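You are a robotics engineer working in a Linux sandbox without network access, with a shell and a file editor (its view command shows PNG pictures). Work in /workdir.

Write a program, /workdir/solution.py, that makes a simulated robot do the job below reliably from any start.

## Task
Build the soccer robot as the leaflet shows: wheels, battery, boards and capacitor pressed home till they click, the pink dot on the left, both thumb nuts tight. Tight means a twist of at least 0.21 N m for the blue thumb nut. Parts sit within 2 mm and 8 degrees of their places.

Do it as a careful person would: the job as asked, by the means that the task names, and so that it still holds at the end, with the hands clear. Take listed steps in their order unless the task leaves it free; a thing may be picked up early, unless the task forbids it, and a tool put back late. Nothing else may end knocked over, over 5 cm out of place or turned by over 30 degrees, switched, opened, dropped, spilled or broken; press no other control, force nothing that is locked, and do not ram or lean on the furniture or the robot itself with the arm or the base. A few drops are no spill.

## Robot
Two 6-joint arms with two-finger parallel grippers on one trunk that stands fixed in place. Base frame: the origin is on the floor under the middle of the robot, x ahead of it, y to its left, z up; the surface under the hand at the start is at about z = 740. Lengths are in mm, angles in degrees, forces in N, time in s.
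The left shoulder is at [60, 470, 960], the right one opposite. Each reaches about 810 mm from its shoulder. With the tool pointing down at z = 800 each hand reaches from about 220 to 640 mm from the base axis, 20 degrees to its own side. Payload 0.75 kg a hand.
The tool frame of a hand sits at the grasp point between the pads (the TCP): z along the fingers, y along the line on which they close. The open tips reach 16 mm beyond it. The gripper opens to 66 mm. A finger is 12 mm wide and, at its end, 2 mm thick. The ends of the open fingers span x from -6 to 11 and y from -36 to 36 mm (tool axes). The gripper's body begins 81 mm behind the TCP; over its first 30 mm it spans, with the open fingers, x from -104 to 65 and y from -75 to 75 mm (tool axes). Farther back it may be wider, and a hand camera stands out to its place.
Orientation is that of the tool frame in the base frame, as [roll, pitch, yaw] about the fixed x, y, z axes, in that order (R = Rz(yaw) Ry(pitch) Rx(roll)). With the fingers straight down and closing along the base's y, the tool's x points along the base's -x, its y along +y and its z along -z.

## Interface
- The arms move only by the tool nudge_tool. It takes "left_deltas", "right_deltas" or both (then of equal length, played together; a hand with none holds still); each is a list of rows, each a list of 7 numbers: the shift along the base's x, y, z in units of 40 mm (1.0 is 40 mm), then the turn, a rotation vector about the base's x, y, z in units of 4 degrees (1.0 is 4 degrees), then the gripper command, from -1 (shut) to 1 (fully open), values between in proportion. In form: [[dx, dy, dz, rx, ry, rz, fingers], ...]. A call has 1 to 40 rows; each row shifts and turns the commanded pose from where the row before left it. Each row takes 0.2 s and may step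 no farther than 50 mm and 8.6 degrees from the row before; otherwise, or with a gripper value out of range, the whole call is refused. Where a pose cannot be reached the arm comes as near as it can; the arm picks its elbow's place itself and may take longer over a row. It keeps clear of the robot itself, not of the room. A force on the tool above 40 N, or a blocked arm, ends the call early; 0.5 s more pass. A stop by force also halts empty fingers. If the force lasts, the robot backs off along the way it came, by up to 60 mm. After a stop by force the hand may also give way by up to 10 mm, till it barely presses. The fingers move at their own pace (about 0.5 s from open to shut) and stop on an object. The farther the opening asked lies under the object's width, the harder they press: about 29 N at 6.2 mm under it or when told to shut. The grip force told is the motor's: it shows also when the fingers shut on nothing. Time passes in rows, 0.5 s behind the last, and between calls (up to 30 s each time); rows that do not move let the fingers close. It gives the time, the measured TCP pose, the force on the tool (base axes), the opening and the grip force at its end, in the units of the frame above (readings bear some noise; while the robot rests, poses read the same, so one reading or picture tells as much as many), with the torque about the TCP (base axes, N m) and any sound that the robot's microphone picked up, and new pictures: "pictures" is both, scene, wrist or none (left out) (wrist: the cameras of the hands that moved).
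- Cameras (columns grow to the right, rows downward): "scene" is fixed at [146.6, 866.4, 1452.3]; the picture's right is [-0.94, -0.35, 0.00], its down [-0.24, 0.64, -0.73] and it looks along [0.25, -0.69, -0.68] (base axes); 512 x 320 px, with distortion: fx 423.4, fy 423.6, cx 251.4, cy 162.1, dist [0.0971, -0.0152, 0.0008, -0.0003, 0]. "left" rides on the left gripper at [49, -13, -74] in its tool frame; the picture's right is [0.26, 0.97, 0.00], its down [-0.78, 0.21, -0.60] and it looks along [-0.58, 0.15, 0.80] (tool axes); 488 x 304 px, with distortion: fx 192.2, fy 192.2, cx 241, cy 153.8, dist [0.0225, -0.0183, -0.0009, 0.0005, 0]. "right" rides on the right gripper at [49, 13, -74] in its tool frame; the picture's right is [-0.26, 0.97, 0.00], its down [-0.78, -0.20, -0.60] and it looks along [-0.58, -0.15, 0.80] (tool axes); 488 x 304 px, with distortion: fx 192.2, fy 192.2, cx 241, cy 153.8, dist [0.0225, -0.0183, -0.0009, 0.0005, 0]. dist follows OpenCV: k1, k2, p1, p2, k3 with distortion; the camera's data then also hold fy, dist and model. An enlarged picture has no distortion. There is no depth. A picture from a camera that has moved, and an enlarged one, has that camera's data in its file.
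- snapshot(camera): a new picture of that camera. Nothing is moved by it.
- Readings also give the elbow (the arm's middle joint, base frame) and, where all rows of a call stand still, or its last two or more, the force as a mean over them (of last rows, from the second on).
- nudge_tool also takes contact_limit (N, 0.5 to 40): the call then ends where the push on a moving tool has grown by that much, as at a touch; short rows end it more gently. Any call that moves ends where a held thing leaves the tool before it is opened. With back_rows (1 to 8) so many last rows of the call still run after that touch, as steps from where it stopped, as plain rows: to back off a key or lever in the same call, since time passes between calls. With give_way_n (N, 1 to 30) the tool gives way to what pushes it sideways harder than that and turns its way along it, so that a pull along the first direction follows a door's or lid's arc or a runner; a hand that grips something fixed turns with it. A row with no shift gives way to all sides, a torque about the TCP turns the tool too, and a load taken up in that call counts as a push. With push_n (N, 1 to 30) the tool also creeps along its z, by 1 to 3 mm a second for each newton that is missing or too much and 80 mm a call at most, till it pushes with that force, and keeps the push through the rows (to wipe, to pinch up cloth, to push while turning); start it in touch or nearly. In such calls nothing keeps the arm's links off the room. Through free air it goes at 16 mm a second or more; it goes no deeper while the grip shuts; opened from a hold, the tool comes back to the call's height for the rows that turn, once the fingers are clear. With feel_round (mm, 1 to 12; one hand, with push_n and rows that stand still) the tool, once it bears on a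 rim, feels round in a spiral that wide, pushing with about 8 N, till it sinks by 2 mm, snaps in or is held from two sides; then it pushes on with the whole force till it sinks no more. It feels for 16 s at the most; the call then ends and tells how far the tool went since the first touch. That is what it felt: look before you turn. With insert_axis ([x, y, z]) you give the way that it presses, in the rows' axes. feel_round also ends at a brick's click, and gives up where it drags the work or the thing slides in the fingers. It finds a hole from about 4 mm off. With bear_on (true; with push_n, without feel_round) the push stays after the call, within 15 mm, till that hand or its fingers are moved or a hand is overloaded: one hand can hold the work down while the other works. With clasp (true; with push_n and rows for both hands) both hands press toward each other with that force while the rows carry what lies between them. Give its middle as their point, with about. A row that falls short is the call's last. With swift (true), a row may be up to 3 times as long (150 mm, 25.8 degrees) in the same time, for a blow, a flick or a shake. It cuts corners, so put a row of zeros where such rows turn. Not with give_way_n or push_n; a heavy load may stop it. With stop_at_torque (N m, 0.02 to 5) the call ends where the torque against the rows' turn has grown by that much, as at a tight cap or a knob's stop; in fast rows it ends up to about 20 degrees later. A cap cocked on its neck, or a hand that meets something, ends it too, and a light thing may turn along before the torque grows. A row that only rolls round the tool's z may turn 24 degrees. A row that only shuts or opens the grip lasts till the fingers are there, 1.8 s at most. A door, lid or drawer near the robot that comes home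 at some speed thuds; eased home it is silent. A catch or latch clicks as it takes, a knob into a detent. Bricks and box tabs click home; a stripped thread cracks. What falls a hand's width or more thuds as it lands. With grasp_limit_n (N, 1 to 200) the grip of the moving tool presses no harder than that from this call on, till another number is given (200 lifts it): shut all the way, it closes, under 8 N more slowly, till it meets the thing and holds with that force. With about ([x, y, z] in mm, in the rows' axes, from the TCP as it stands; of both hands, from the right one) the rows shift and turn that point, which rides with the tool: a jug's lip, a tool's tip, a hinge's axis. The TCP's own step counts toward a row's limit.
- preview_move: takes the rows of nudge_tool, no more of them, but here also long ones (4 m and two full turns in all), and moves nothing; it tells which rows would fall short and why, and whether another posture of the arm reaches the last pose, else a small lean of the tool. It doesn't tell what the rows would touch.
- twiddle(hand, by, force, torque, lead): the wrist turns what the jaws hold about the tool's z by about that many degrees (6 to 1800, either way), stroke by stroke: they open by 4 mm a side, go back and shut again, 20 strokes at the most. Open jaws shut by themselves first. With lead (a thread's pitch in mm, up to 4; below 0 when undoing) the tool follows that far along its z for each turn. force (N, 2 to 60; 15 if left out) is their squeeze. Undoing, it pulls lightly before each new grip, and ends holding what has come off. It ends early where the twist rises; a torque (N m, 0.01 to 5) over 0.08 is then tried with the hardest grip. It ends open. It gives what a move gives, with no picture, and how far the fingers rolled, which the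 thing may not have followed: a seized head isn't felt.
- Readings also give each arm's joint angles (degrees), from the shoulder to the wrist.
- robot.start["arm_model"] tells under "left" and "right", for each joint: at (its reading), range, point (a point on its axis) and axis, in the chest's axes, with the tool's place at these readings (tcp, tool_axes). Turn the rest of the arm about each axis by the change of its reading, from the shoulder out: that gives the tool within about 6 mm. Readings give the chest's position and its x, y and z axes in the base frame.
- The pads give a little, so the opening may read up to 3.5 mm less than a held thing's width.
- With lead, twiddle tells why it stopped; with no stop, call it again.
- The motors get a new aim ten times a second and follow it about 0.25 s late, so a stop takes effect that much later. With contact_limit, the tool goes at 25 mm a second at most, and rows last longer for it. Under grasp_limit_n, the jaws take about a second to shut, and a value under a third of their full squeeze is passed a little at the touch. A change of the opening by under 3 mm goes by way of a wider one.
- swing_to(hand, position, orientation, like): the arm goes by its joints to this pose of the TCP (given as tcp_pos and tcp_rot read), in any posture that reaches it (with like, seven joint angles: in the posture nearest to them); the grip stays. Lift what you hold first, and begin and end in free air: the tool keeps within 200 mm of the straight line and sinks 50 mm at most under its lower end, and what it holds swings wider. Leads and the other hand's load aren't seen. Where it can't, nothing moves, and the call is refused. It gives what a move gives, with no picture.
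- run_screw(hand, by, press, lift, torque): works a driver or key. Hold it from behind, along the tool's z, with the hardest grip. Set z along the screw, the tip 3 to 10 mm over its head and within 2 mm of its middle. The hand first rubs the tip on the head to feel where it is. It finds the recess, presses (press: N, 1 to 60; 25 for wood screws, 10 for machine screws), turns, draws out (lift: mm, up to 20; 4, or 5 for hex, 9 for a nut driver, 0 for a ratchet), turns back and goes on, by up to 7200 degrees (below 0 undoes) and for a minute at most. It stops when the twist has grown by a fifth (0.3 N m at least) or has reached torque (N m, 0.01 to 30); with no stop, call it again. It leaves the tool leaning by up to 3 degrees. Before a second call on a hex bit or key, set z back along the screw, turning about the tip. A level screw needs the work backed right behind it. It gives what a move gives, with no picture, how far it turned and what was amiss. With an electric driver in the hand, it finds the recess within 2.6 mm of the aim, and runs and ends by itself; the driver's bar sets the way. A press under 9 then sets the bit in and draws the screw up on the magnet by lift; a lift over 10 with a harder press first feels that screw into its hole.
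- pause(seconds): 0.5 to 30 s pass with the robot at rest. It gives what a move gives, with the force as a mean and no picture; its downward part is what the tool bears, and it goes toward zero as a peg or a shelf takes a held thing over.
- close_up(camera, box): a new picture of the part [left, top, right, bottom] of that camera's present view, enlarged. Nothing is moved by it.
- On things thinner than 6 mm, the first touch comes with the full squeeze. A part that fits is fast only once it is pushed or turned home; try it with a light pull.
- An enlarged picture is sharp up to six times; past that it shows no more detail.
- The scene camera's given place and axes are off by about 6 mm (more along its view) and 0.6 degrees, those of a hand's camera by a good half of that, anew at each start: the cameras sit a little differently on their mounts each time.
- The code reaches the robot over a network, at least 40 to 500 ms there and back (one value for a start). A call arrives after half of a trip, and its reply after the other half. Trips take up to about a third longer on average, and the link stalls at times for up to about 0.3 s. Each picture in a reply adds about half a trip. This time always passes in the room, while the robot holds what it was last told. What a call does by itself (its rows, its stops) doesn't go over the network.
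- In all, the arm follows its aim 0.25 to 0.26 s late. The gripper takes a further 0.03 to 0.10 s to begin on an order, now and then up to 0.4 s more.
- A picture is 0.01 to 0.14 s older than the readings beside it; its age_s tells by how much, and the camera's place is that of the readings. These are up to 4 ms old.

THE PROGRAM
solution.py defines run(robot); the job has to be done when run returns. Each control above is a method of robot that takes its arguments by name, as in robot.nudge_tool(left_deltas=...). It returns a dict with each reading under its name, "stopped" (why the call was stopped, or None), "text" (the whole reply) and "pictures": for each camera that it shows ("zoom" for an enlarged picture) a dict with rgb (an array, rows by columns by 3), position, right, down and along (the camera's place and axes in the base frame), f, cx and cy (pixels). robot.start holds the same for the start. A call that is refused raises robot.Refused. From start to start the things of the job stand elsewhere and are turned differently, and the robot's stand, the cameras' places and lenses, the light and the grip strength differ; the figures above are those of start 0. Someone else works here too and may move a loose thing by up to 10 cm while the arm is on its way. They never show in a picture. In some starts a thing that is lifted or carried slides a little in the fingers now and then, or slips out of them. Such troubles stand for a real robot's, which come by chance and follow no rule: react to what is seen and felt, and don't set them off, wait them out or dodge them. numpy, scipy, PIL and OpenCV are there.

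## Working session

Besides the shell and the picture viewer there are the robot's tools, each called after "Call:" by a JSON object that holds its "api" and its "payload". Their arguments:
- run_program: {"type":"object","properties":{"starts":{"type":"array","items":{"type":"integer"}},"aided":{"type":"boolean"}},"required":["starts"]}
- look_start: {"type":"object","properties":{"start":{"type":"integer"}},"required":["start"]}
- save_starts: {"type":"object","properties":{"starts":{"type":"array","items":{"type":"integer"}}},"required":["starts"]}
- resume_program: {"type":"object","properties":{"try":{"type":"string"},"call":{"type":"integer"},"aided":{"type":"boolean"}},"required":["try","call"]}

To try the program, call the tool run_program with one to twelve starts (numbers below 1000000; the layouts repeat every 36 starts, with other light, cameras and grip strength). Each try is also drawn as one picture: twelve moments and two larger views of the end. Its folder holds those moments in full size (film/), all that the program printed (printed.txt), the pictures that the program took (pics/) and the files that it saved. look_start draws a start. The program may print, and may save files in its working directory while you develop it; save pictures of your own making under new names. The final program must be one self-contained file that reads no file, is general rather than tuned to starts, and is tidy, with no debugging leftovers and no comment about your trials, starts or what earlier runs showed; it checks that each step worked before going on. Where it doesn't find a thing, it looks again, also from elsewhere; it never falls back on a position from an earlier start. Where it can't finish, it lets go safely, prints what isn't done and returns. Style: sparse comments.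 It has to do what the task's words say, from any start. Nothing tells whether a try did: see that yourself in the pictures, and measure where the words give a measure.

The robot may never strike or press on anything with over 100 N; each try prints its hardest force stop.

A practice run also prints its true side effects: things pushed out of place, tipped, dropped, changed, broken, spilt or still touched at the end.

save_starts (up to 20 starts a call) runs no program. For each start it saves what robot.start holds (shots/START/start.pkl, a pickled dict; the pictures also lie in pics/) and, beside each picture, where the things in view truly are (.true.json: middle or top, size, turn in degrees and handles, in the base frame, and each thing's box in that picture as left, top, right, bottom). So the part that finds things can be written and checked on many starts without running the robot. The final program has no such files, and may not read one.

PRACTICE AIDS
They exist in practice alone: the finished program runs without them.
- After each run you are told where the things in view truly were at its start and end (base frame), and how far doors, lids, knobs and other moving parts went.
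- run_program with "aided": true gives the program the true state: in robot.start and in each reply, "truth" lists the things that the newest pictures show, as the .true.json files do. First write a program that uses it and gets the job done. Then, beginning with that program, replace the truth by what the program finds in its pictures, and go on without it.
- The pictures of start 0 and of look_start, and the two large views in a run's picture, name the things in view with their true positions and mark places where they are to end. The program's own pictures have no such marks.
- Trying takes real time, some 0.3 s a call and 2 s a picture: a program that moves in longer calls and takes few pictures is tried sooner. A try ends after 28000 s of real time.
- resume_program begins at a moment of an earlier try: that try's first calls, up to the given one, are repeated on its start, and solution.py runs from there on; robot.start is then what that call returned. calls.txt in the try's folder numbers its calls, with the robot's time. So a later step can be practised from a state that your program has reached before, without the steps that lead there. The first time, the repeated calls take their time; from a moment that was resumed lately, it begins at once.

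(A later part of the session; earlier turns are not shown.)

```bash
cd /workdir; python3 -c "
import pickle, json, numpy as np
for s in range(20):
    d=pickle.load(open(f'shots/{s}/start.pkl','rb'))
    m=d['arm_model']
    th={}
    for c in ('scene','left','right'):
        for t in json.load(open(f'shots/{s}/pics/000_{c}.true.json'))['things']: th[t['name']]=t
    p=np.array(m['left']['point'])
    print(s,m['left']['point'][1],m['right']['point'][1],d['chest position'],'L',np.round([np.linalg.norm(p[3]-p[1]),np.linalg.norm(p[5]-p[3]),np.linalg.norm(m['left']['tcp']-p[5])],1), 'red',th['red driver board']['centre'],th['red driver board']['yaw'],th['red driver board']['tilt'], 'f',d['pictures']['left']['f'],d['pictures']['right']['f'],d['pictures']['scene']['f'], d['left_tcp_pos'], d['right_tcp_pos'])
print()
for s in range(20):
    seen={}
    for c in ('scene','left','right'):
        for t in json.load(open(f'shots/{s}/pics/000_{c}.true.json'))['things']:
            seen[(t['name'],tuple(t['centre']))]=t
    print('---',s)
    for k,t in sorted(seen.items()):
        if t['tilt']>0 or t['name'] in ('black capacitor','green circuit deck','black marker bar') or 'nut' in t['name']: print('  ',t['name'],t['centre'],t['size'],t['yaw'],t['tilt'],t['foot_top_z'])
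"
```

```text
0 [60.0, 470.0, 0.0] [60.0, -470.0, 0.0] [0.1, -0.0, 960.0] L [305.9 300.  199.7] red [394.0, -153.0, 768.0] -90.0 0 f 192.2 192.2 423.4 [385.7, 272.5, 1041.7] [342.0, -89.7, 980.4]
1 [60.0, 470.0, 0.0] [60.0, -470.0, 0.0] [-0.2, -0.0, 960.1] L [305.8 300.1 199.7] red [444.0, -153.0, 768.0] -90.0 0 f 192.2 192.2 336.7 [319.0, 154.0, 1046.3] [341.2, -94.1, 980.3]
2 [60.0, 470.0, 0.0] [60.0, -470.0, 0.0] [-0.0, -0.0, 960.0] L [305.9 299.9 199.7] red [394.0, -253.0, 768.0] -90.0 0 f 192.2 192.2 423.4 [307.5, 175.7, 1086.0] [329.5, -129.9, 1050.3]
3 [60.0, 470.0, 0.0] [60.0, -470.0, 0.0] [0.0, -0.0, 960.2] L [305.9 300.  199.8] red [444.0, -153.0, 768.0] -90.0 0 f 192.2 192.2 423.4 [364.3, 395.0, 1032.2] [352.3, -33.5, 1006.7]
4 [60.0, 470.0, 0.0] [60.0, -470.0, 0.0] [0.1, 0.0, 959.9] L [305.9 300.  199.8] red [394.0, -153.0, 768.0] -90.0 0 f 192.2 192.2 423.4 [421.3, 299.4, 1059.5] [349.4, -55.9, 1030.8]
5 [60.0, 470.0, 0.0] [60.0, -470.0, 0.0] [-0.1, 0.2, 960.1] L [305.9 300.  199.7] red [494.0, -103.0, 768.0] -90.0 0 f 192.2 192.2 423.4 [294.6, 197.5, 1106.5] [352.0, -34.9, 979.1]
6 [60.0, 470.0, 0.0] [60.0, -470.0, 0.0] [-0.0, -0.1, 960.0] L [305.8 300.1 199.8] red [494.0, -153.0, 768.0] -90.0 0 f 192.2 192.2 321.3 [356.1, 220.1, 1076.1] [280.4, -73.6, 1069.7]
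7 [60.0, 470.0, 0.0] [60.0, -470.0, 0.0] [0.0, -0.1, 960.1] L [305.8 300.  199.7] red [444.0, -153.0, 768.0] -90.0 0 f 192.2 192.2 328.3 [307.8, 175.4, 1062.1] [271.4, -102.5, 1065.5]
8 [60.0, 470.0, 0.0] [60.0, -470.0, 0.0] [0.1, 0.1, 960.0] L [305.9 300.  199.7] red [394.0, -303.0, 768.0] -90.0 0 f 192.2 192.2 330.2 [352.4, 225.7, 1013.3] [336.9, -108.5, 980.8]
9 [60.0, 470.0, 0.0] [60.0, -470.0, 0.0] [-0.1, -0.0, 960.2] L [305.9 300.  199.7] red [394.0, -103.0, 768.0] -90.0 0 f 192.2 192.2 423.4 [346.4, 234.6, 1035.0] [331.8, -123.4, 1001.6]
10 [60.0, 470.0, 0.0] [60.0, -470.0, 0.0] [-0.1, 0.0, 960.1] L [305.8 300.  199.7] red [394.0, -203.0, 768.0] -90.0 0 f 192.2 192.2 423.4 [420.0, 295.4, 1038.1] [350.4, -50.3, 1019.4]
11 [60.0, 470.0, 0.0] [60.0, -470.0, 0.0] [-0.0, 0.0, 959.9] L [305.9 300.  199.8] red [394.0, -203.0, 768.0] -90.0 0 f 192.2 192.2 423.4 [351.3, 227.4, 1023.8] [343.9, -82.2, 980.1]
12 [60.0, 470.0, 0.0] [60.0, -470.0, 0.0] [-0.0, -0.2, 959.9] L [305.8 300.  199.7] red [394.0, -153.0, 768.0] -90.0 0 f 192.2 192.2 423.4 [366.8, 299.0, 1037.0] [289.2, 9.4, 978.8]
13 [60.0, 470.0, 0.0] [60.0, -470.0, 0.0] [-0.0, -0.1, 960.2] L [305.9 300.  199.7] red [394.0, -103.0, 768.0] -90.0 0 f 192.2 192.2 365.0 [358.6, 287.8, 1082.1] [349.0, -60.0, 1005.2]
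14 [60.0, 470.0, 0.0] [60.0, -470.0, 0.0] [-0.0, -0.1, 959.7] L [305.9 300.  199.8] red [394.0, -203.0, 768.0] -90.0 0 f 192.2 192.2 398.3 [298.9, 190.9, 1110.5] [332.0, -123.4, 1014.3]
15 [60.0, 470.0, 0.0] [60.0, -470.0, 0.0] [-0.0, 0.1, 960.0] L [305.8 300.  199.8] red [444.0, -203.0, 768.0] -90.0 0 f 192.2 192.2 315.1 [316.8, 159.0, 1038.2] [282.9, -61.0, 1061.0]
16 [60.0, 470.0, 0.0] [60.0, -470.0, 0.0] [-0.1, 0.1, 960.0] L [305.8 300.  199.7] red [444.0, -103.0, 768.0] -90.0 0 f 192.2 192.2 423.4 [397.9, 267.4, 1064.1] [338.5, -104.7, 1023.9]
17 [60.0, 470.0, 0.0] [60.0, -470.0, 0.0] [0.0, 0.0, 959.9] L [305.9 299.9 199.7] red [444.0, -253.0, 768.0] -90.0 0 f 192.2 192.2 323.6 [270.4, 106.4, 1072.3] [324.7, -141.6, 1065.4]
18 [60.0, 470.0, 0.0] [60.0, -470.0, 0.0] [0.0, 0.0, 959.9] L [305.8 300.  199.7] red [394.0, -103.0, 768.0] -90.0 0 f 192.2 192.2 337.2 [376.0, 183.3, 1012.4] [277.6, -84.2, 1053.2]
19 [60.0, 470.0, 0.0] [60.0, -470.0, 0.0] [0.2, -0.0, 960.0] L [305.9 300.  199.7] red [394.0, -303.0, 768.0] -90.0 0 f 192.2 192.2 413.8 [347.9, 62.7, 978.9] [398.9, -277.7, 1053.3]

--- 0
   black marker bar [312.0, -214.0, 756.0] [164.0, 44.0, 8.0] -91.0 0 [752.0, 760.0]
   green circuit deck [533.0, -185.0, 766.0] [164.0, 148.0, 20.0] -90.0 0 [756.0, 776.0]
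--- 1
   black marker bar [365.0, -215.0, 756.0] [164.0, 44.0, 8.0] -90.0 0 [752.0, 760.0]
   green circuit deck [562.0, -245.0, 762.0] [164.0, 148.0, 20.0] 93.0 9 [739.0, 785.0]
--- 2
   black marker bar [314.0, -315.0, 756.0] [164.0, 44.0, 8.0] -91.0 0 [752.0, 760.0]
   green circuit deck [533.0, -285.0, 766.0] [164.0, 148.0, 20.0] -90.0 0 [756.0, 776.0]
--- 3
   black marker bar [357.0, -212.0, 756.0] [164.0, 44.0, 8.0] -92.0 0 [752.0, 760.0]
   green circuit deck [575.0, -198.0, 766.0] [164.0, 148.0, 20.0] 21.0 0 [756.0, 776.0]
--- 4
   black capacitor [368.0, -281.0, 762.0] [22.0, 22.0, 45.0] -42.0 0 [740.0, 785.0]
   black marker bar [310.0, -218.0, 756.0] [164.0, 44.0, 8.0] -87.0 0 [752.0, 760.0]
   green circuit deck [499.0, -188.0, 766.0] [164.0, 148.0, 20.0] -177.0 0 [756.0, 776.0]
   kicker solenoid [423.0, 172.0, 753.0] [52.0, 52.0, 24.0] 118.0 1 [740.0, 765.0]
--- 5
   black marker bar [408.0, -162.0, 756.0] [164.0, 44.0, 8.0] -92.0 0 [752.0, 760.0]
   green circuit deck [633.0, -135.0, 766.0] [164.0, 148.0, 20.0] -90.0 0 [756.0, 776.0]
--- 6
   black marker bar [415.0, -215.0, 756.0] [164.0, 44.0, 8.0] -90.0 0 [752.0, 760.0]
   green circuit deck [653.0, -219.0, 766.0] [164.0, 148.0, 20.0] -163.0 0 [756.0, 776.0]
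--- 7
   black marker bar [365.0, -215.0, 756.0] [164.0, 44.0, 8.0] -90.0 0 [752.0, 760.0]
   gear motor [547.0, 389.0, 752.0] [25.0, 25.0, 68.0] 94.0 90 [736.0, 769.0]
   green circuit deck [618.0, -177.0, 765.0] [164.0, 148.0, 20.0] 176.0 10 [739.0, 790.0]
--- 8
   black marker bar [307.0, -363.0, 756.0] [164.0, 44.0, 8.0] -95.0 0 [752.0, 760.0]
   green circuit deck [532.0, -297.0, 765.0] [164.0, 148.0, 20.0] -176.0 12 [740.0, 791.0]
--- 9
   black marker bar [315.0, -165.0, 756.0] [164.0, 44.0, 8.0] -90.0 0 [752.0, 760.0]
   green circuit deck [534.0, -184.0, 764.0] [164.0, 148.0, 20.0] -77.0 9 [738.0, 789.0]
--- 10
   black marker bar [315.0, -265.0, 756.0] [164.0, 44.0, 8.0] -90.0 0 [752.0, 760.0]
   green circuit deck [549.0, -206.0, 766.0] [164.0, 148.0, 20.0] -93.0 0 [756.0, 776.0]
--- 11
   black marker bar [305.0, -262.0, 756.0] [164.0, 44.0, 8.0] -95.0 0 [752.0, 760.0]
   green circuit deck [533.0, -235.0, 766.0] [164.0, 148.0, 20.0] -90.0 0 [756.0, 776.0]
--- 12
   black marker bar [315.0, -215.0, 756.0] [164.0, 44.0, 8.0] -90.0 0 [752.0, 760.0]
   green circuit deck [561.0, -172.0, 766.0] [164.0, 148.0, 20.0] -8.0 11 [738.0, 794.0]
--- 13
   black marker bar [308.0, -162.0, 756.0] [164.0, 44.0, 8.0] -87.0 0 [752.0, 760.0]
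   green circuit deck [533.0, -135.0, 766.0] [164.0, 148.0, 20.0] -90.0 0 [756.0, 776.0]
--- 14
   black marker bar [315.0, -265.0, 756.0] [164.0, 44.0, 8.0] -90.0 0 [752.0, 760.0]
   green circuit deck [533.0, -235.0, 766.0] [164.0, 148.0, 20.0] -90.0 0 [756.0, 776.0]
--- 15
   black capacitor [497.0, -369.0, 751.0] [22.0, 22.0, 45.0] -97.0 90 [735.0, 767.0]
   black marker bar [357.0, -265.0, 756.0] [164.0, 44.0, 8.0] -89.0 0 [752.0, 760.0]
   green circuit deck [545.0, -199.0, 766.0] [164.0, 148.0, 20.0] 91.0 11 [740.0, 792.0]
--- 16
   black marker bar [359.0, -163.0, 756.0] [164.0, 44.0, 8.0] -84.0 0 [752.0, 760.0]
   green circuit deck [589.0, -106.0, 766.0] [164.0, 148.0, 20.0] 83.0 0 [756.0, 776.0]
--- 17
   black capacitor [445.0, -391.0, 766.0] [22.0, 22.0, 45.0] -90.0 0 [744.0, 789.0]
   black marker bar [360.0, -315.0, 756.0] [164.0, 44.0, 8.0] -86.0 0 [752.0, 760.0]
   green circuit deck [583.0, -285.0, 766.0] [164.0, 148.0, 20.0] -90.0 0 [756.0, 776.0]
--- 18
   black marker bar [309.0, -163.0, 756.0] [164.0, 44.0, 8.0] -93.0 0 [752.0, 760.0]
   green circuit deck [521.0, -116.0, 766.0] [164.0, 148.0, 20.0] -156.0 0 [756.0, 776.0]
--- 19
   black marker bar [315.0, -365.0, 756.0] [164.0, 44.0, 8.0] -90.0 0 [752.0, 760.0]
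   green circuit deck [566.0, -344.0, 766.0] [164.0, 148.0, 20.0] -91.0 0 [756.0, 776.0]
```

```bash
cd /workdir; cat > solution.py <<'EOF'
import numpy as np, cv2, pickle
from scipy.spatial.transform import Rotation as Rot

def run(robot):
    s = robot.start
    r = robot.swing_to(hand='left', position=[330, 450, 1050], orientation=[180, 0, 180])
    R = Rot.from_euler('z', 10, degrees=True) * Rot.from_euler('y', -30, degrees=True) * Rot.from_euler('xyz', [180, 0, 180], degrees=True)
    r = robot.swing_to(hand='right', position=[480, -30, 980], orientation=list(R.as_euler('xyz', degrees=True)))
    print(r['text'])
    r = robot.snapshot(camera='right')
    print(r['text'], r.keys())
    print(r['truth'])
    r = robot.snapshot(camera='scene')
    r = robot.close_up(camera='right', box=[150, 60, 340, 250])
    print(r['text'], {k: (v if k != 'rgb' else v.shape) for k, v in r['pictures']['zoom'].items()})
    r = robot.close_up(camera='scene', box=[30, 0, 210, 180])
    print(r['text'], {k: (v if k != 'rgb' else v.shape) for k, v in r['pictures']['zoom'].items()})
EOF
```

```text
(no output)
```

Call:
{"api": "run_program", "payload": {"starts": [0], "aided": true}}

```text
start 0: the program ran to its end; ended at 6 s after 6 calls; force stops 0; side effects: none; picture: runs/004_start0/film.png
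truly, at the start (base frame, mm): gear motor middle [363.0, 320.0, 774.0], turned -22.0 degrees; gear motor middle [266.0, 408.0, 774.0], turned 68.0 degrees; gear motor middle [402.0, 493.0, 774.0], turned 175.0 degrees; gear motor middle [614.0, 193.0, 774.0], turned 171.0 degrees; kicker solenoid middle [538.0, 191.0, 752.0], turned -128.0 degrees; green circuit deck middle [533.0, -185.0, 766.0], turned -90.0 degrees; black marker bar middle [312.0, -214.0, 756.0], turned -91.0 degrees; white spacer middle [324.0, 0.0, 760.0], turned 126.0 degrees; white spacer middle [312.0, -97.0, 760.0], turned -149.0 degrees; yellow robot wheel middle [316.0, 101.0, 748.0], turned 0.0 degrees; yellow robot wheel middle [303.0, 208.0, 748.0], turned -36.0 degrees; yellow robot wheel middle [334.0, 429.0, 748.0], turned -77.0 degrees; yellow robot wheel middle [602.0, 338.0, 748.0], turned 90.0 degrees; orange battery middle [592.0, -374.0, 753.0], turned -86.0 degrees; red driver board middle [394.0, -153.0, 768.0], turned -90.0 degrees; blue control board middle [394.0, -229.0, 768.0], turned -90.0 degrees
truly, at the end (base frame, mm): gear motor middle [363.0, 320.0, 774.0], turned -22.0 degrees; gear motor middle [266.0, 408.0, 774.0], turned 68.0 degrees; gear motor middle [402.0, 493.0, 774.0], turned 175.0 degrees; gear motor middle [614.0, 193.0, 774.0], turned 171.0 degrees; kicker solenoid middle [538.0, 191.0, 752.0], turned -128.0 degrees; green circuit deck middle [533.0, -185.0, 766.0], turned -90.0 degrees; black marker bar middle [312.0, -214.0, 756.0], turned -91.0 degrees; white spacer middle [324.0, 0.0, 760.0], turned 126.0 degrees; white spacer middle [312.0, -97.0, 760.0], turned -149.0 degrees; yellow robot wheel middle [316.0, 101.0, 748.0], turned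 0.0 degrees; yellow robot wheel middle [303.0, 208.0, 748.0], turned -36.0 degrees; yellow robot wheel middle [334.0, 429.0, 748.0], turned -77.0 degrees; yellow robot wheel middle [602.0, 338.0, 748.0], turned 90.0 degrees; orange battery middle [592.0, -374.0, 753.0], turned -86.0 degrees; red driver board middle [394.0, -153.0, 768.0], turned -90.0 degrees; blue control board middle [394.0, -229.0, 768.0], turned -90.0 degrees
]}, {'name': 'gear motor', 'centre': [614.0, 193.0, 774.0], 'size': [25.0, 25.0, 68.0], 'yaw': 171.0, 'tilt': 0, 'foot_top_z': [740.0, 808.0]}, {'name': 'kicker solenoid', 'centre': [538.0, 191.0, 752.0], 'size': [52.0, 52.0, 24.0], 'yaw': -128.0, 'tilt': 0, 'foot_top_z': [740.0, 764.0]}, {'name': 'green circuit deck', 'centre': [533.0, -185.0, 766.0], 'size': [164.0, 148.0, 20.0], 'yaw': -90.0, 'tilt': 0, 'foot_top_z': [756.0, 776.0]}, {'name': 'black marker bar', 'centre': [312.0, -214.0, 756.0], 'size': [164.0, 44.0, 8.0], 'yaw': -91.0, 'tilt': 0, 'foot_top_z': [752.0, 760.0]}, {'name': 'white spacer', 'centre': [324.0, 0.0, 760.0], 'size': [18.0, 18.0, 40.0], 'yaw': 126.0, 'tilt': 0, 'foot_top_z': [740.0, 780.0]}, {'name': 'white spacer', 'centre': [312.0, -97.0, 760.0], 'size': [18.0, 18.0, 40.0], 'yaw': -149.0, 'tilt': 0, 'foot_top_z': [740.0, 780.0]}, {'name': 'yellow robot wheel', 'centre': [316.0, 101.0, 748.0], 'size': [56.0, 56.0, 16.0], 'yaw': 0.0, 'tilt': 0, 'foot_top_z': [740.0, 756.0]}, {'name': 'yellow robot wheel', 'centre': [303.0, 208.0, 748.0], 'size': [56.0, 56.0, 16.0], 'yaw': -36.0, 'tilt': 0, 'foot_top_z': [740.0, 756.0]}, {'name': 'yellow robot wheel', 'centre': [334.0, 429.0, 748.0], 'size': [56.0, 56.0, 16.0], 'yaw': -77.0, 'tilt': 0, 'foot_top_z': [740.0, 756.0]}, {'name': 'yellow robot wheel', 'centre': [602.0, 338.0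, 748.0], 'size': [56.0, 56.0, 16.0], 'yaw': 90.0, 'tilt': 0, 'foot_top_z': [740.0, 756.0]}, {'name': 'orange battery', 'centre': [592.0, -374.0, 753.0], 'size': [75.0, 32.0, 26.0], 'yaw': -86.0, 'tilt': 0, 'foot_top_z': [740.0, 766.0]}, {'name': 'red driver board', 'centre': [394.0, -153.0, 768.0], 'size': [48.0, 8.0, 48.0], 'yaw': -90.0, 'tilt': 0, 'foot_top_z': [744.0, 792.0]}, {'name': 'blue control board', 'centre': [394.0, -229.0, 768.0], 'size': [36.0, 8.0, 48.0], 'yaw': -90.0, 'tilt': 0, 'foot_top_z': [744.0, 792.0]}]
1.63 times; it has an f, cx and cy of its own {'position': array([ 396.9,  -31.8, 1012.1]), 'right': array([0.0534, 0.9925, 0.1093]), 'down': array([ 0.4216, -0.1216,  0.8986]), 'along': array([ 0.9052, -0.0019, -0.425 ]), 'f': 313.1, 'cx': 237.6, 'cy': 151.9, 'age_s': 0.106, 'rgb': (308, 488, 3)}
1.80 times; it has an f, cx and cy of its own {'position': array([ 146.6,  866.4, 1452.3]), 'right': array([-0.938 , -0.3466,  0.    ]), 'down': array([-0.2367,  0.6404, -0.7306]), 'along': array([ 0.2533, -0.6853, -0.6828]), 'f': 762.3, 'cx': 461.6, 'cy': 287.7, 'age_s': 0.127, 'rgb': (320, 512, 3)}
```

```bash
cd /workdir; ls -R runs/004_start0 | head -50; cat runs/004_start0/calls.txt; cut -c1-400 runs/004_start0/printed.txt
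```

```text
runs/004_start0:
calls.txt
film
film.png
pics
printed.txt
solution.py

runs/004_start0/film:
00_0s.png
01_0s.png
02_0s.png
03_4s.png
04_4s.png
05_4s.png
06_4s.png
07_4s.png
08_4s.png
09_6s.png
10_6s.png
11_6s.png

runs/004_start0/pics:
000_left.json
000_left.png
000_right.json
000_right.png
000_scene.json
000_scene.png
003_right.json
003_right.png
004_scene.json
004_scene.png
005_zoom.json
005_zoom.png
006_zoom.json
006_zoom.png
1 1.5 s swing_to
2 3.0 s swing_to
3 3.5 s snapshot
4 4.1 s snapshot
5 4.7 s close_up
6 5.4 s close_up
clock: 3.0
left_tcp_pos: [331.7, 449.2, 1043.1]
left_tcp_rot: [179.9, -1.5, -179.8]
left_force: [7.2, -1.5, 3.1]
left_ft_torque: [0.0, 0.18, 0.0]
left_grip_width: 65.9
left_grip_force: 0.1
left_joint angles: [4.4, -15.2, 0.0, 109.5, 0.0, 87.2, 4.5]
left_elbow: [39.0, 471.9, 1265.1]
right_tcp_pos: [475.4, -32.3, 970.1]
right_tcp_rot: [-179.1, 28.4, -169.6]
right_force: [-9.5, -11.5, -1.7]
right_ft_torque: [-0.15, 0.21, -0.09]
right_grip_width: 65.9
right_grip_force: 0.1
right_joint angles: [52.8, 38.1, 0.0, 54.4, -21.1, 67.7, 47.3]
right_elbow: [200.0, -285.0, 1159.0]
chest position: [0.1, -0.0, 960.0]
chest axes: [[1.0, 0.0, 0.0], [0.0, 1.0, 0.0], [0.0, 0.0, 1.0]]
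taken dict_keys(['stopped', 'text', 'taken', 'truth', 'pictures'])
[{'name': 'gear motor', 'centre': [363.0, 320.0, 774.0], 'size': [25.0, 25.0, 68.0], 'yaw': -22.0, 'tilt': 0, 'foot_top_z': [740.0, 808.0]}, {'name': 'gear motor', 'centre': [266.0, 408.0, 774.0], 'size': [25.0, 25.0, 68.0], 'yaw': 68.0, 'tilt': 0, 'foot_top_z': [740.0, 808.0]}, {'name': 'gear motor', 'centre': [402.0, 493.0, 774.0], 'size': [25.0, 25.0, 68.0], 'yaw': 175.0, 'tilt': 0, 'foot_top_z
1.63 times; it has an f, cx and cy of its own {'position': array([ 396.9,  -31.8, 1012.1]), 'right': array([0.0534, 0.9925, 0.1093]), 'down': array([ 0.4216, -0.1216,  0.8986]), 'along': array([ 0.9052, -0.0019, -0.425 ]), 'f': 313.1, 'cx': 237.6, 'cy': 151.9, 'age_s': 0.106, 'rgb': (308, 488, 3)}
1.80 times; it has an f, cx and cy of its own {'position': array([ 146.6,  866.4, 1452.3]), 'right': array([-0.938 , -0.3466,  0.    ]), 'down': array([-0.2367,  0.6404, -0.7306]), 'along': array([ 0.2533, -0.6853, -0.6828]), 'f': 762.3, 'cx': 461.6, 'cy': 287.7, 'age_s': 0.127, 'rgb': (320, 512, 3)}
```

View /workdir/runs/004_start0/film.png

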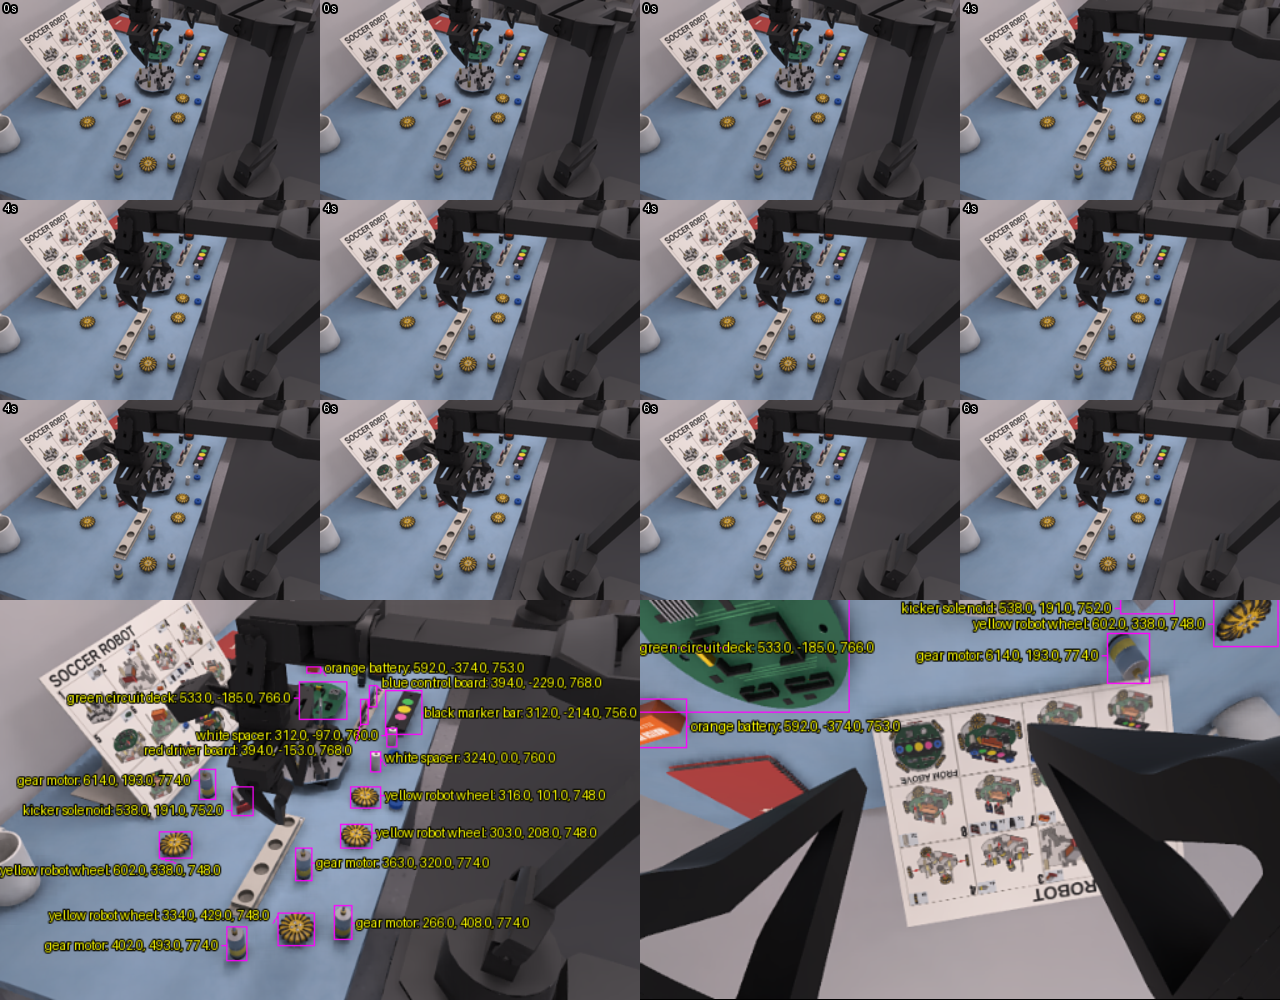

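```bash
cd /workdir; mkdir -p dev; cat > dev/base.py <<'EOF'
import numpy as np, cv2, pickle, time
from scipy.spatial.transform import Rotation as Rot

def rot(axis, deg):
    a = np.asarray({'x': (1, 0, 0), 'y': (0, 1, 0), 'z': (0, 0, 1)}[axis] if isinstance(axis, str) else axis, float)
    return Rot.from_rotvec(a / np.linalg.norm(a) * np.radians(deg)).as_matrix()

DOWN = np.diag([-1., 1., -1.])

class Arm:
    def __init__(s, robot, side):
        s.robot, s.side = robot, side
        s.read(robot.start)
        s.cp, s.cR = s.p.copy(), s.R.copy()
        s.g = 1.0
    def read(s, r):
        s.p = np.array(r[s.side + '_tcp_pos'], float)
        s.R = Rot.from_euler('xyz', r[s.side + '_tcp_rot'], degrees=True).as_matrix()
        s.F = np.array(r[s.side + '_force']); s.w = r[s.side + '_grip_width']
        s.q = np.array(r[s.side + '_joint angles'])
    def swing(s, p, R):
        r = s.robot.swing_to(hand=s.side, position=[float(v) for v in p], orientation=[float(v) for v in Rot.from_matrix(R).as_euler('xyz', degrees=True)])
        s.read(r); s.cp, s.cR = np.array(p, float), R.copy()
        return r
    def step(s, d=(0, 0, 0), w=(0, 0, 0), g=None, n=None, hold=0, **kw):
        d, w = np.array(d, float), np.array(w, float)
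        if g is not None: s.g = g
        n = n or int(max(1, np.ceil(np.linalg.norm(d) / 25), np.ceil(np.linalg.norm(w) / 6)))
        rows = [[*(d / n / 40), *(w / n / 4), s.g]] * n + [[0] * 6 + [s.g]] * hold
        r = s.robot.nudge_tool(**{s.side + '_deltas': [[float(v) for v in x] for x in rows]}, **kw)
        s.read(r); s.cp = s.cp + d; s.cR = Rot.from_rotvec(w, degrees=True).as_matrix() @ s.cR
        return r
    def go(s, p, R=None, **kw):
        R = s.cR if R is None else R
        return s.step(np.array(p) - s.cp, Rot.from_matrix(R @ s.cR.T).as_rotvec(degrees=True), **kw)
EOF
cat > dev/t1.py <<'EOF'
def run(robot):
    L, A = Arm(robot, 'left'), Arm(robot, 'right')
    L.swing([330, 450, 1050], DOWN)
    for pitch, p in ((-50, [520, 0, 960]), (-62, [530, 0, 990]), (-72, [540, 0, 1010])):
        A.swing(p, rot('z', 5) @ rot('y', pitch) @ DOWN)
        robot.snapshot(camera='right')
        for x in (190, 260, 330, 400):
            robot.close_up(camera='right', box=[x - 50, 20, x + 50, 100])
EOF
cat dev/base.py dev/t1.py > solution.py
```

```text
(no output)
```

Call:
{"api": "run_program", "payload": {"starts": [0]}}

```text
start 0: the program ran to its end; ended at 16 s after 19 calls; force stops 0; side effects: none; picture: runs/005_start0/film.png
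truly, at the start (base frame, mm): gear motor middle [363.0, 320.0, 774.0], turned -22.0 degrees; gear motor middle [266.0, 408.0, 774.0], turned 68.0 degrees; gear motor middle [402.0, 493.0, 774.0], turned 175.0 degrees; gear motor middle [614.0, 193.0, 774.0], turned 171.0 degrees; kicker solenoid middle [538.0, 191.0, 752.0], turned -128.0 degrees; green circuit deck middle [533.0, -185.0, 766.0], turned -90.0 degrees; black marker bar middle [312.0, -214.0, 756.0], turned -91.0 degrees; white spacer middle [324.0, 0.0, 760.0], turned 126.0 degrees; white spacer middle [312.0, -97.0, 760.0], turned -149.0 degrees; yellow robot wheel middle [316.0, 101.0, 748.0], turned 0.0 degrees; yellow robot wheel middle [303.0, 208.0, 748.0], turned -36.0 degrees; yellow robot wheel middle [334.0, 429.0, 748.0], turned -77.0 degrees; yellow robot wheel middle [602.0, 338.0, 748.0], turned 90.0 degrees; orange battery middle [592.0, -374.0, 753.0], turned -86.0 degrees; red driver board middle [394.0, -153.0, 768.0], turned -90.0 degrees; blue control board middle [394.0, -229.0, 768.0], turned -90.0 degrees
truly, at the end (base frame, mm): gear motor middle [363.0, 320.0, 774.0], turned -22.0 degrees; gear motor middle [266.0, 408.0, 774.0], turned 68.0 degrees; gear motor middle [402.0, 493.0, 774.0], turned 175.0 degrees; gear motor middle [614.0, 193.0, 774.0], turned 171.0 degrees; kicker solenoid middle [538.0, 191.0, 752.0], turned -128.0 degrees; green circuit deck middle [533.0, -185.0, 766.0], turned -90.0 degrees; black marker bar middle [312.0, -214.0, 756.0], turned -91.0 degrees; white spacer middle [324.0, 0.0, 760.0], turned 126.0 degrees; white spacer middle [312.0, -97.0, 760.0], turned -149.0 degrees; yellow robot wheel middle [316.0, 101.0, 748.0], turned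 0.0 degrees; yellow robot wheel middle [303.0, 208.0, 748.0], turned -36.0 degrees; yellow robot wheel middle [334.0, 429.0, 748.0], turned -77.0 degrees; yellow robot wheel middle [602.0, 338.0, 748.0], turned 90.0 degrees; orange battery middle [592.0, -374.0, 753.0], turned -86.0 degrees; red driver board middle [394.0, -153.0, 768.0], turned -90.0 degrees; blue control board middle [394.0, -229.0, 768.0], turned -90.0 degrees
```

```bash
cd /workdir; cat > dev/mont.py <<'EOF'
import sys, cv2, numpy as np, glob
def mont(files, cols, out, scale=1, rot=False):
    ims=[]
    for f in files:
        im=cv2.imread(f)
        if rot: im=im[::-1,::-1].copy()
        if scale!=1: im=cv2.resize(im,None,fx=scale,fy=scale,interpolation=cv2.INTER_CUBIC if scale>1 else cv2.INTER_AREA)
        cv2.putText(im,f.split('/')[-1][:-4],(3,13),0,0.45,(0,255,255),1)
        ims.append(im)
    h=max(i.shape[0] for i in ims); w=max(i.shape[1] for i in ims)
    rows=(len(ims)+cols-1)//cols
    M=np.zeros((rows*h,cols*w,3),np.uint8)
    for k,i in enumerate(ims): M[k//cols*h:k//cols*h+i.shape[0],k%cols*w:k%cols*w+i.shape[1]]=i
    cv2.imwrite(out,M)
if __name__=='__main__':
    a=sys.argv
    mont(a[4:],int(a[1]),'/workdir/v/m.png',float(a[2]),a[3]=='r')
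EOF
python3 dev/mont.py 3 1 r $(ls runs/005_start0/pics/*.png | grep -v 000_)
```

```text
(no output)
```

View /workdir/v/m.png

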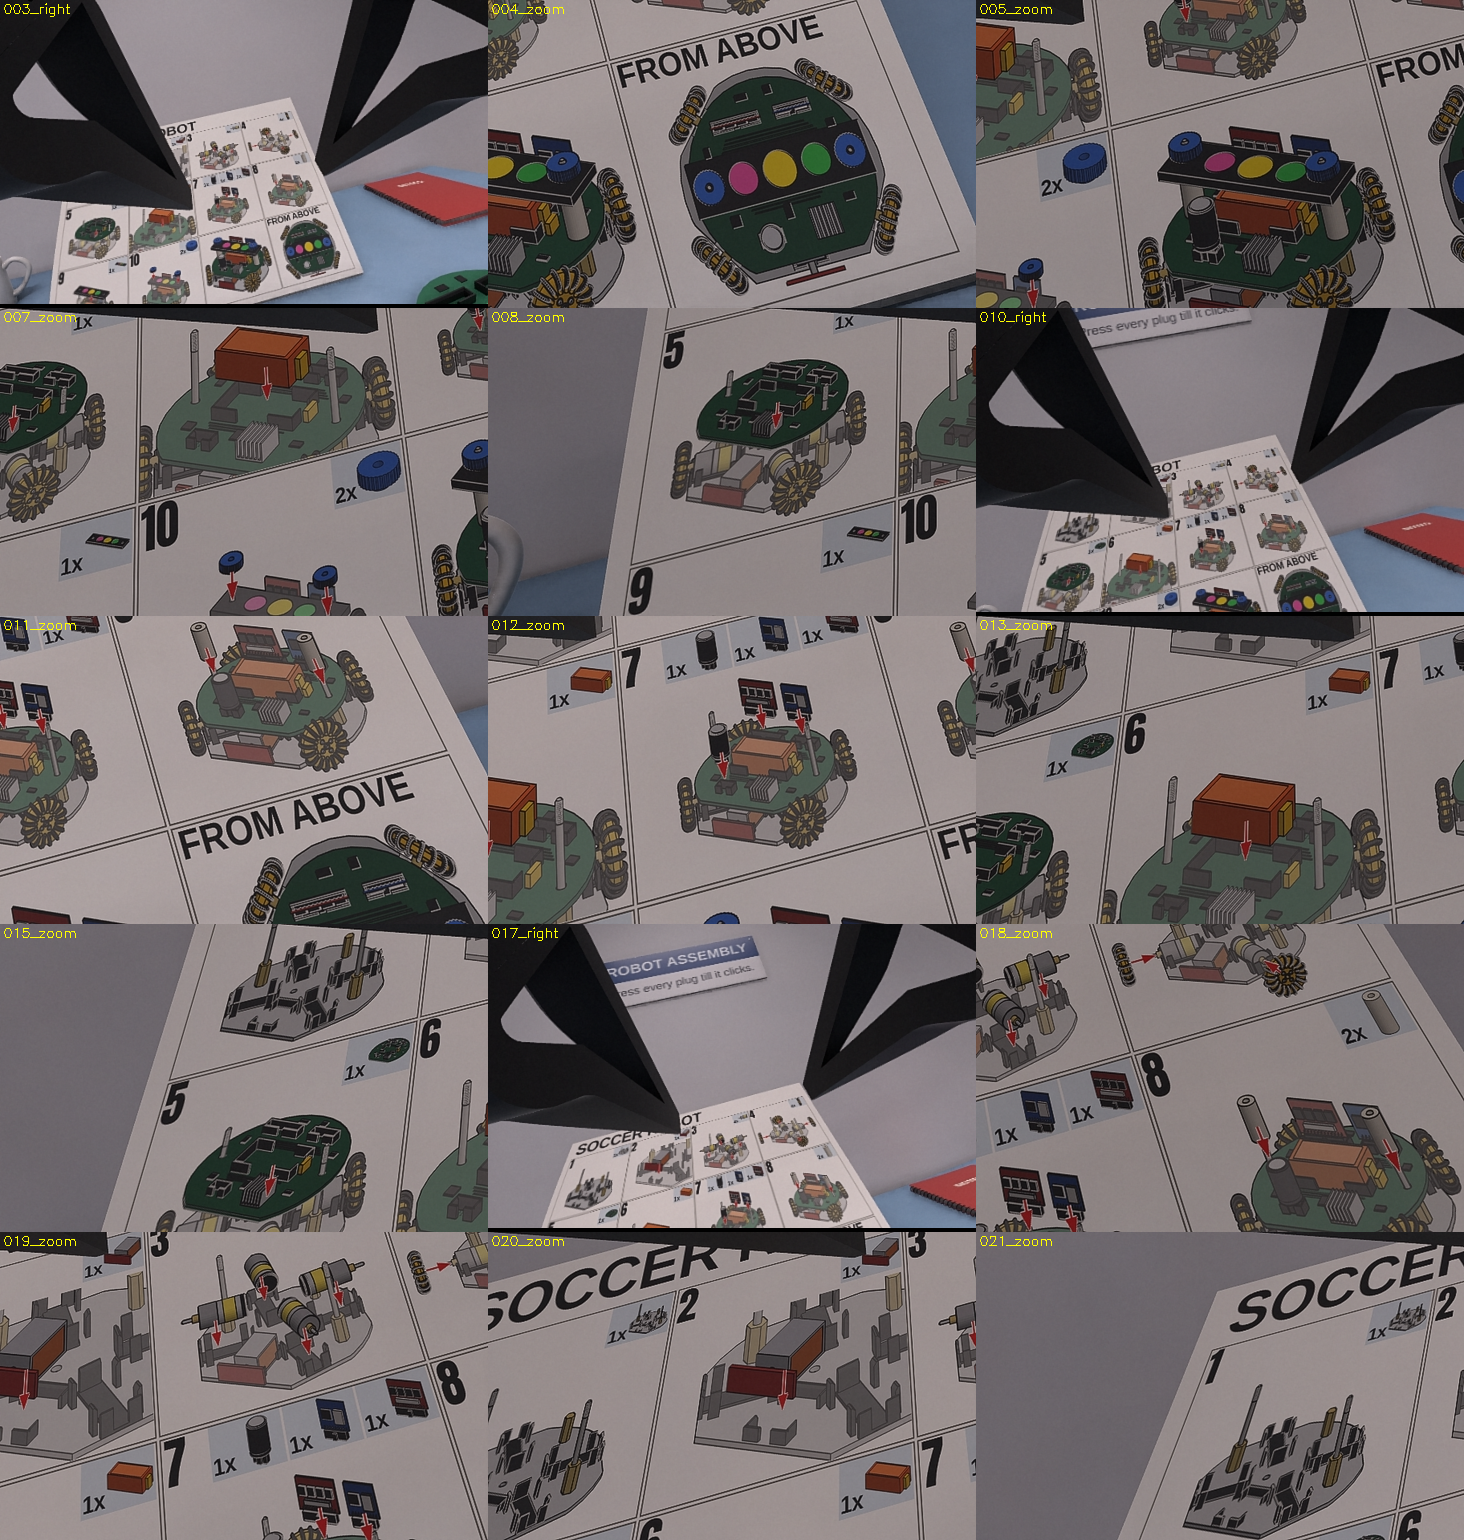

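```bash
cd /workdir; cat >> dev/base.py <<'EOF'

CAM = {'left': (np.array([49, -13, -74.]), np.array([[0.26, 0.97, 0.0], [-0.78, 0.21, -0.60], [-0.58, 0.15, 0.80]]).T),
       'right': (np.array([49, 13, -74.]), np.array([[-0.26, 0.97, 0.0], [-0.78, -0.20, -0.60], [-0.58, -0.15, 0.80]]).T)}

def pix(pic, P):
    d = np.asarray(P, float) - pic['position']
    return np.array([pic['cx'] + pic['f'] * (d @ pic['right']) / (d @ pic['along']), pic['cy'] + pic['f'] * (d @ pic['down']) / (d @ pic['along'])])

def view_pose(side, target, dist, R, uv=(241, 55)):
    t, C = CAM[side]
    ray = C @ np.array([(uv[0] - 241) / 192.2, (uv[1] - 153.8) / 192.2, 1]); ray /= np.linalg.norm(ray)
    return np.asarray(target, float) - R @ (ray * dist + t)
EOF
cat > dev/t1.py <<'EOF'
def run(robot):
    L, A = Arm(robot, 'left'), Arm(robot, 'right')
    L.swing([330, 450, 1050], DOWN)
    A.swing([560, -60, 1030], rot('z', 5) @ rot('y', -72) @ DOWN)
    robot.snapshot(camera='right')
    robot.close_up(camera='right', box=[190, 30, 290, 110])
    robot.close_up(camera='right', box=[250, 30, 350, 110])
    c = np.array([460, 0, 770])
    for yaw, pitch, d in ((50, -8, 240), (50, -35, 240), (0, -30, 240), (90, -35, 240)):
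        R = rot('z', yaw) @ rot('y', pitch) @ DOWN
        try:
            A.swing(view_pose('right', c, d, R) + [0, 0, 8], R)
        except robot.Refused as e:
            print(yaw, pitch, e); continue
        pic = robot.snapshot(camera='right')['pictures']['right']
        robot.close_up(camera='right', box=[141, 0, 341, 125])
EOF
cat dev/base.py dev/t1.py > solution.py
```

```text
(no output)
```

Call:
{"api": "run_program", "payload": {"starts": [0]}}

```text
start 0: the program ran to its end; ended at 22 s after 17 calls; force stops 0; side effects: none; picture: runs/006_start0/film.png
truly, at the start (base frame, mm): gear motor middle [363.0, 320.0, 774.0], turned -22.0 degrees; gear motor middle [266.0, 408.0, 774.0], turned 68.0 degrees; gear motor middle [402.0, 493.0, 774.0], turned 175.0 degrees; gear motor middle [614.0, 193.0, 774.0], turned 171.0 degrees; kicker solenoid middle [538.0, 191.0, 752.0], turned -128.0 degrees; green circuit deck middle [533.0, -185.0, 766.0], turned -90.0 degrees; black marker bar middle [312.0, -214.0, 756.0], turned -91.0 degrees; white spacer middle [324.0, 0.0, 760.0], turned 126.0 degrees; white spacer middle [312.0, -97.0, 760.0], turned -149.0 degrees; yellow robot wheel middle [316.0, 101.0, 748.0], turned 0.0 degrees; yellow robot wheel middle [303.0, 208.0, 748.0], turned -36.0 degrees; yellow robot wheel middle [334.0, 429.0, 748.0], turned -77.0 degrees; yellow robot wheel middle [602.0, 338.0, 748.0], turned 90.0 degrees; orange battery middle [592.0, -374.0, 753.0], turned -86.0 degrees; red driver board middle [394.0, -153.0, 768.0], turned -90.0 degrees; blue control board middle [394.0, -229.0, 768.0], turned -90.0 degrees
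truly, at the end (base frame, mm): gear motor middle [363.0, 320.0, 774.0], turned -22.0 degrees; gear motor middle [266.0, 408.0, 774.0], turned 68.0 degrees; gear motor middle [402.0, 493.0, 774.0], turned 175.0 degrees; gear motor middle [614.0, 193.0, 774.0], turned 171.0 degrees; kicker solenoid middle [538.0, 191.0, 752.0], turned -128.0 degrees; green circuit deck middle [533.0, -185.0, 766.0], turned -90.0 degrees; black marker bar middle [312.0, -214.0, 756.0], turned -91.0 degrees; white spacer middle [324.0, 0.0, 760.0], turned 126.0 degrees; white spacer middle [312.0, -97.0, 760.0], turned -149.0 degrees; yellow robot wheel middle [316.0, 101.0, 748.0], turned 0.0 degrees; yellow robot wheel middle [303.0, 208.0, 748.0], turned -36.0 degrees; yellow robot wheel middle [334.0, 429.0, 748.0], turned -77.0 degrees; yellow robot wheel middle [602.0, 338.0, 748.0], turned 90.0 degrees; orange battery middle [592.0, -374.0, 753.0], turned -86.0 degrees; red driver board middle [394.0, -153.0, 768.0], turned -90.0 degrees; blue control board middle [394.0, -229.0, 768.0], turned -90.0 degrees
```

```bash
cd /workdir; python3 dev/mont.py 3 1 r $(ls $(ls -d runs/* | tail -1)/pics/*.png | grep -v 000_)
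```

```text
(no output)
```

View /workdir/v/m.png

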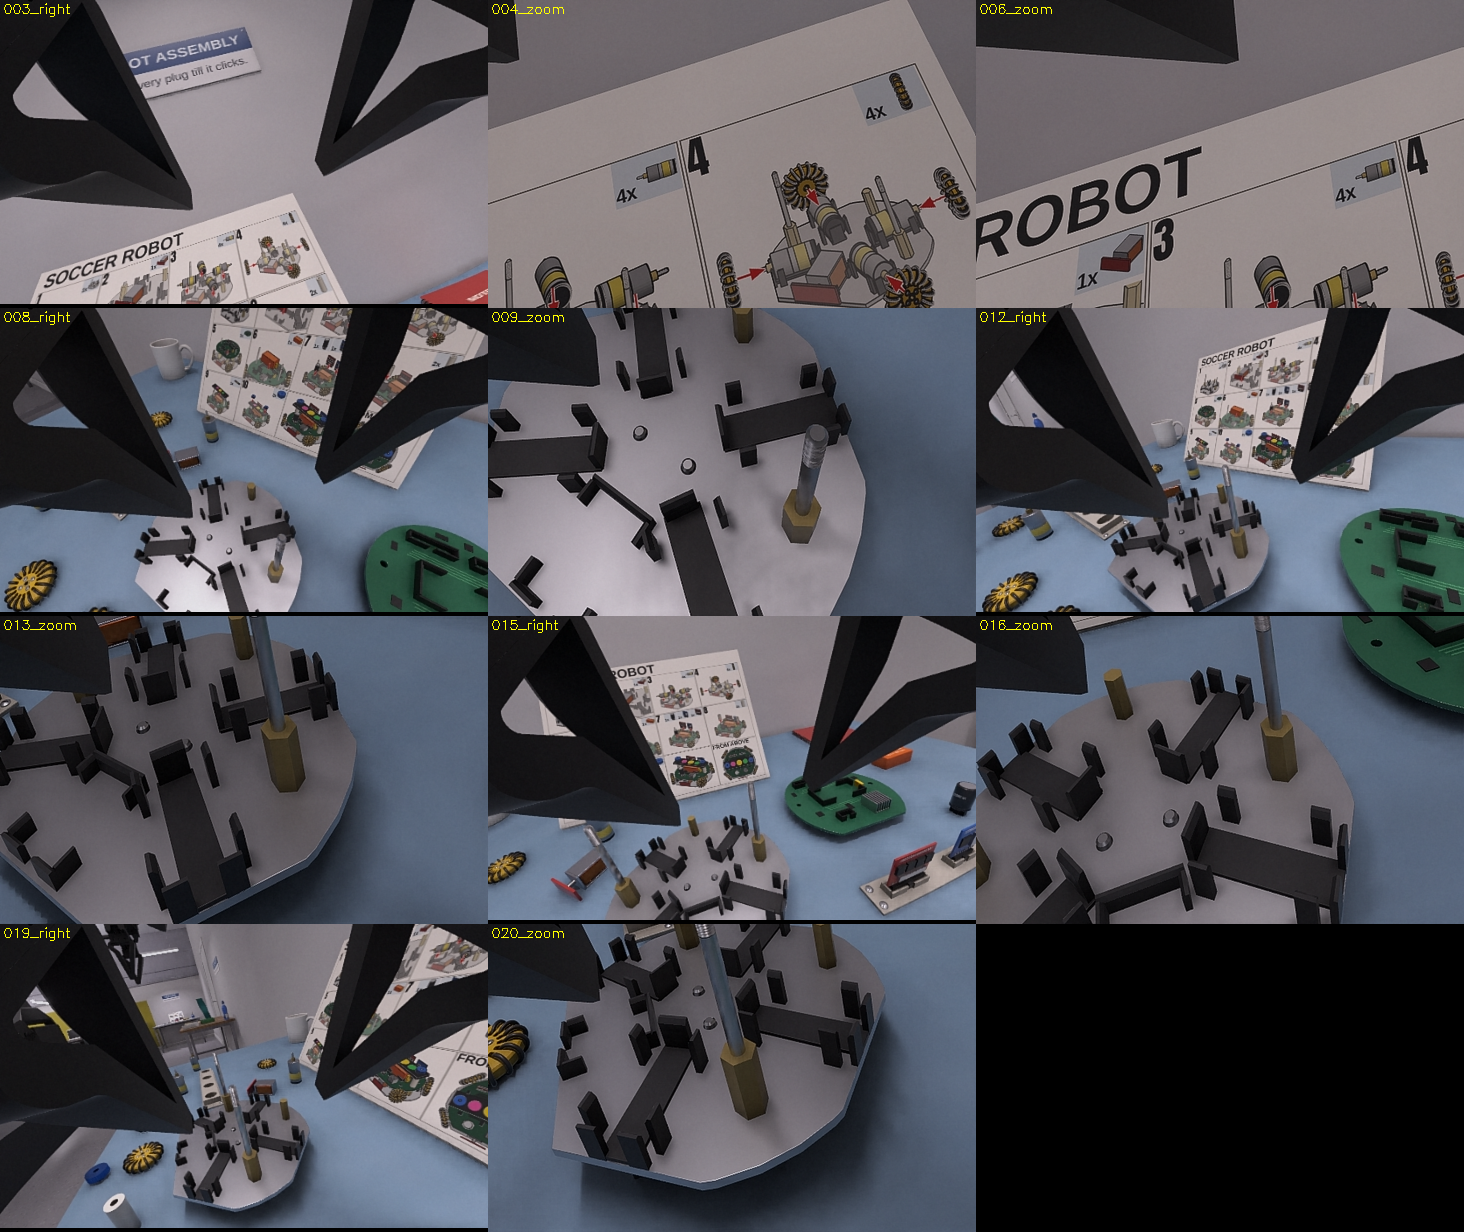

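```bash
cd /workdir; cat >> dev/base.py <<'EOF'

SH = {'left': np.array([60, 470, 960.]), 'right': np.array([60, -470, 960.])}
def heading(side, P):
    d = np.asarray(P) - SH[side]
    return np.degrees(np.arctan2(d[1], d[0]))
def zoom_at(robot, side, pic, P, half):
    u = pix(pic, P)
    h = half * pic['f'] / ((np.asarray(P) - pic['position']) @ pic['along'])
    h = max(h, 25)
    return robot.close_up(camera=side, box=[float(max(0, u[0] - 1.6 * h)), float(max(0, u[1] - h)), float(min(488, u[0] + 1.6 * h)), float(min(304, u[1] + h))])
def centre_on(pic, P):
    return P
EOF
cat > dev/t1.py <<'EOF'
def run(robot):
    L, A = Arm(robot, 'left'), Arm(robot, 'right')
    items = [(L, 'motor', [402, 493, 776], 50), (L, 'wheel', [334, 429, 750], 42), (L, 'sol', [538, 191, 752], 45), (L, 'nut', [268, 118, 745], 35),
             (A, 'spacer', [312, -97, 760], 40), (A, 'bar', [312, -214, 756], 70), (A, 'red', [394, -153, 768], 40), (A, 'blue', [394, -229, 768], 40),
             (A, 'bat', [592, -374, 753], 45), (A, 'cap', [450, -300, 762], 45)]
    for arm, name, c, half in items:
        if arm is A and name == 'spacer':
            L.swing([330, 450, 1050], DOWN)
        for yaw, pitch, d in ((0, -5, 190), (-35, -50, 190)):
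            R = rot('z', heading(arm.side, c) + yaw) @ rot('y', pitch) @ DOWN
            p = view_pose(arm.side, c, d, R) + [0, 0, 8]
            p[2] = max(p[2], 845)
            try:
                arm.swing(p, R)
            except robot.Refused as e:
                print(name, yaw, pitch, e); continue
            pic = dict(f=192.2, cx=241, cy=153.8)
            t, C = CAM[arm.side]
            pic['position'] = arm.p + arm.R @ t
            pic['right'], pic['down'], pic['along'] = (arm.R @ C).T
            r = zoom_at(robot, arm.side, pic, c, half)
            print(name, [(t['name'], t['centre'], t['size']) for t in r['truth'] if t['name'][:4] not in ('gear', 'yell')])
EOF
cat dev/base.py dev/t1.py > solution.py
```

```text
(no output)
```

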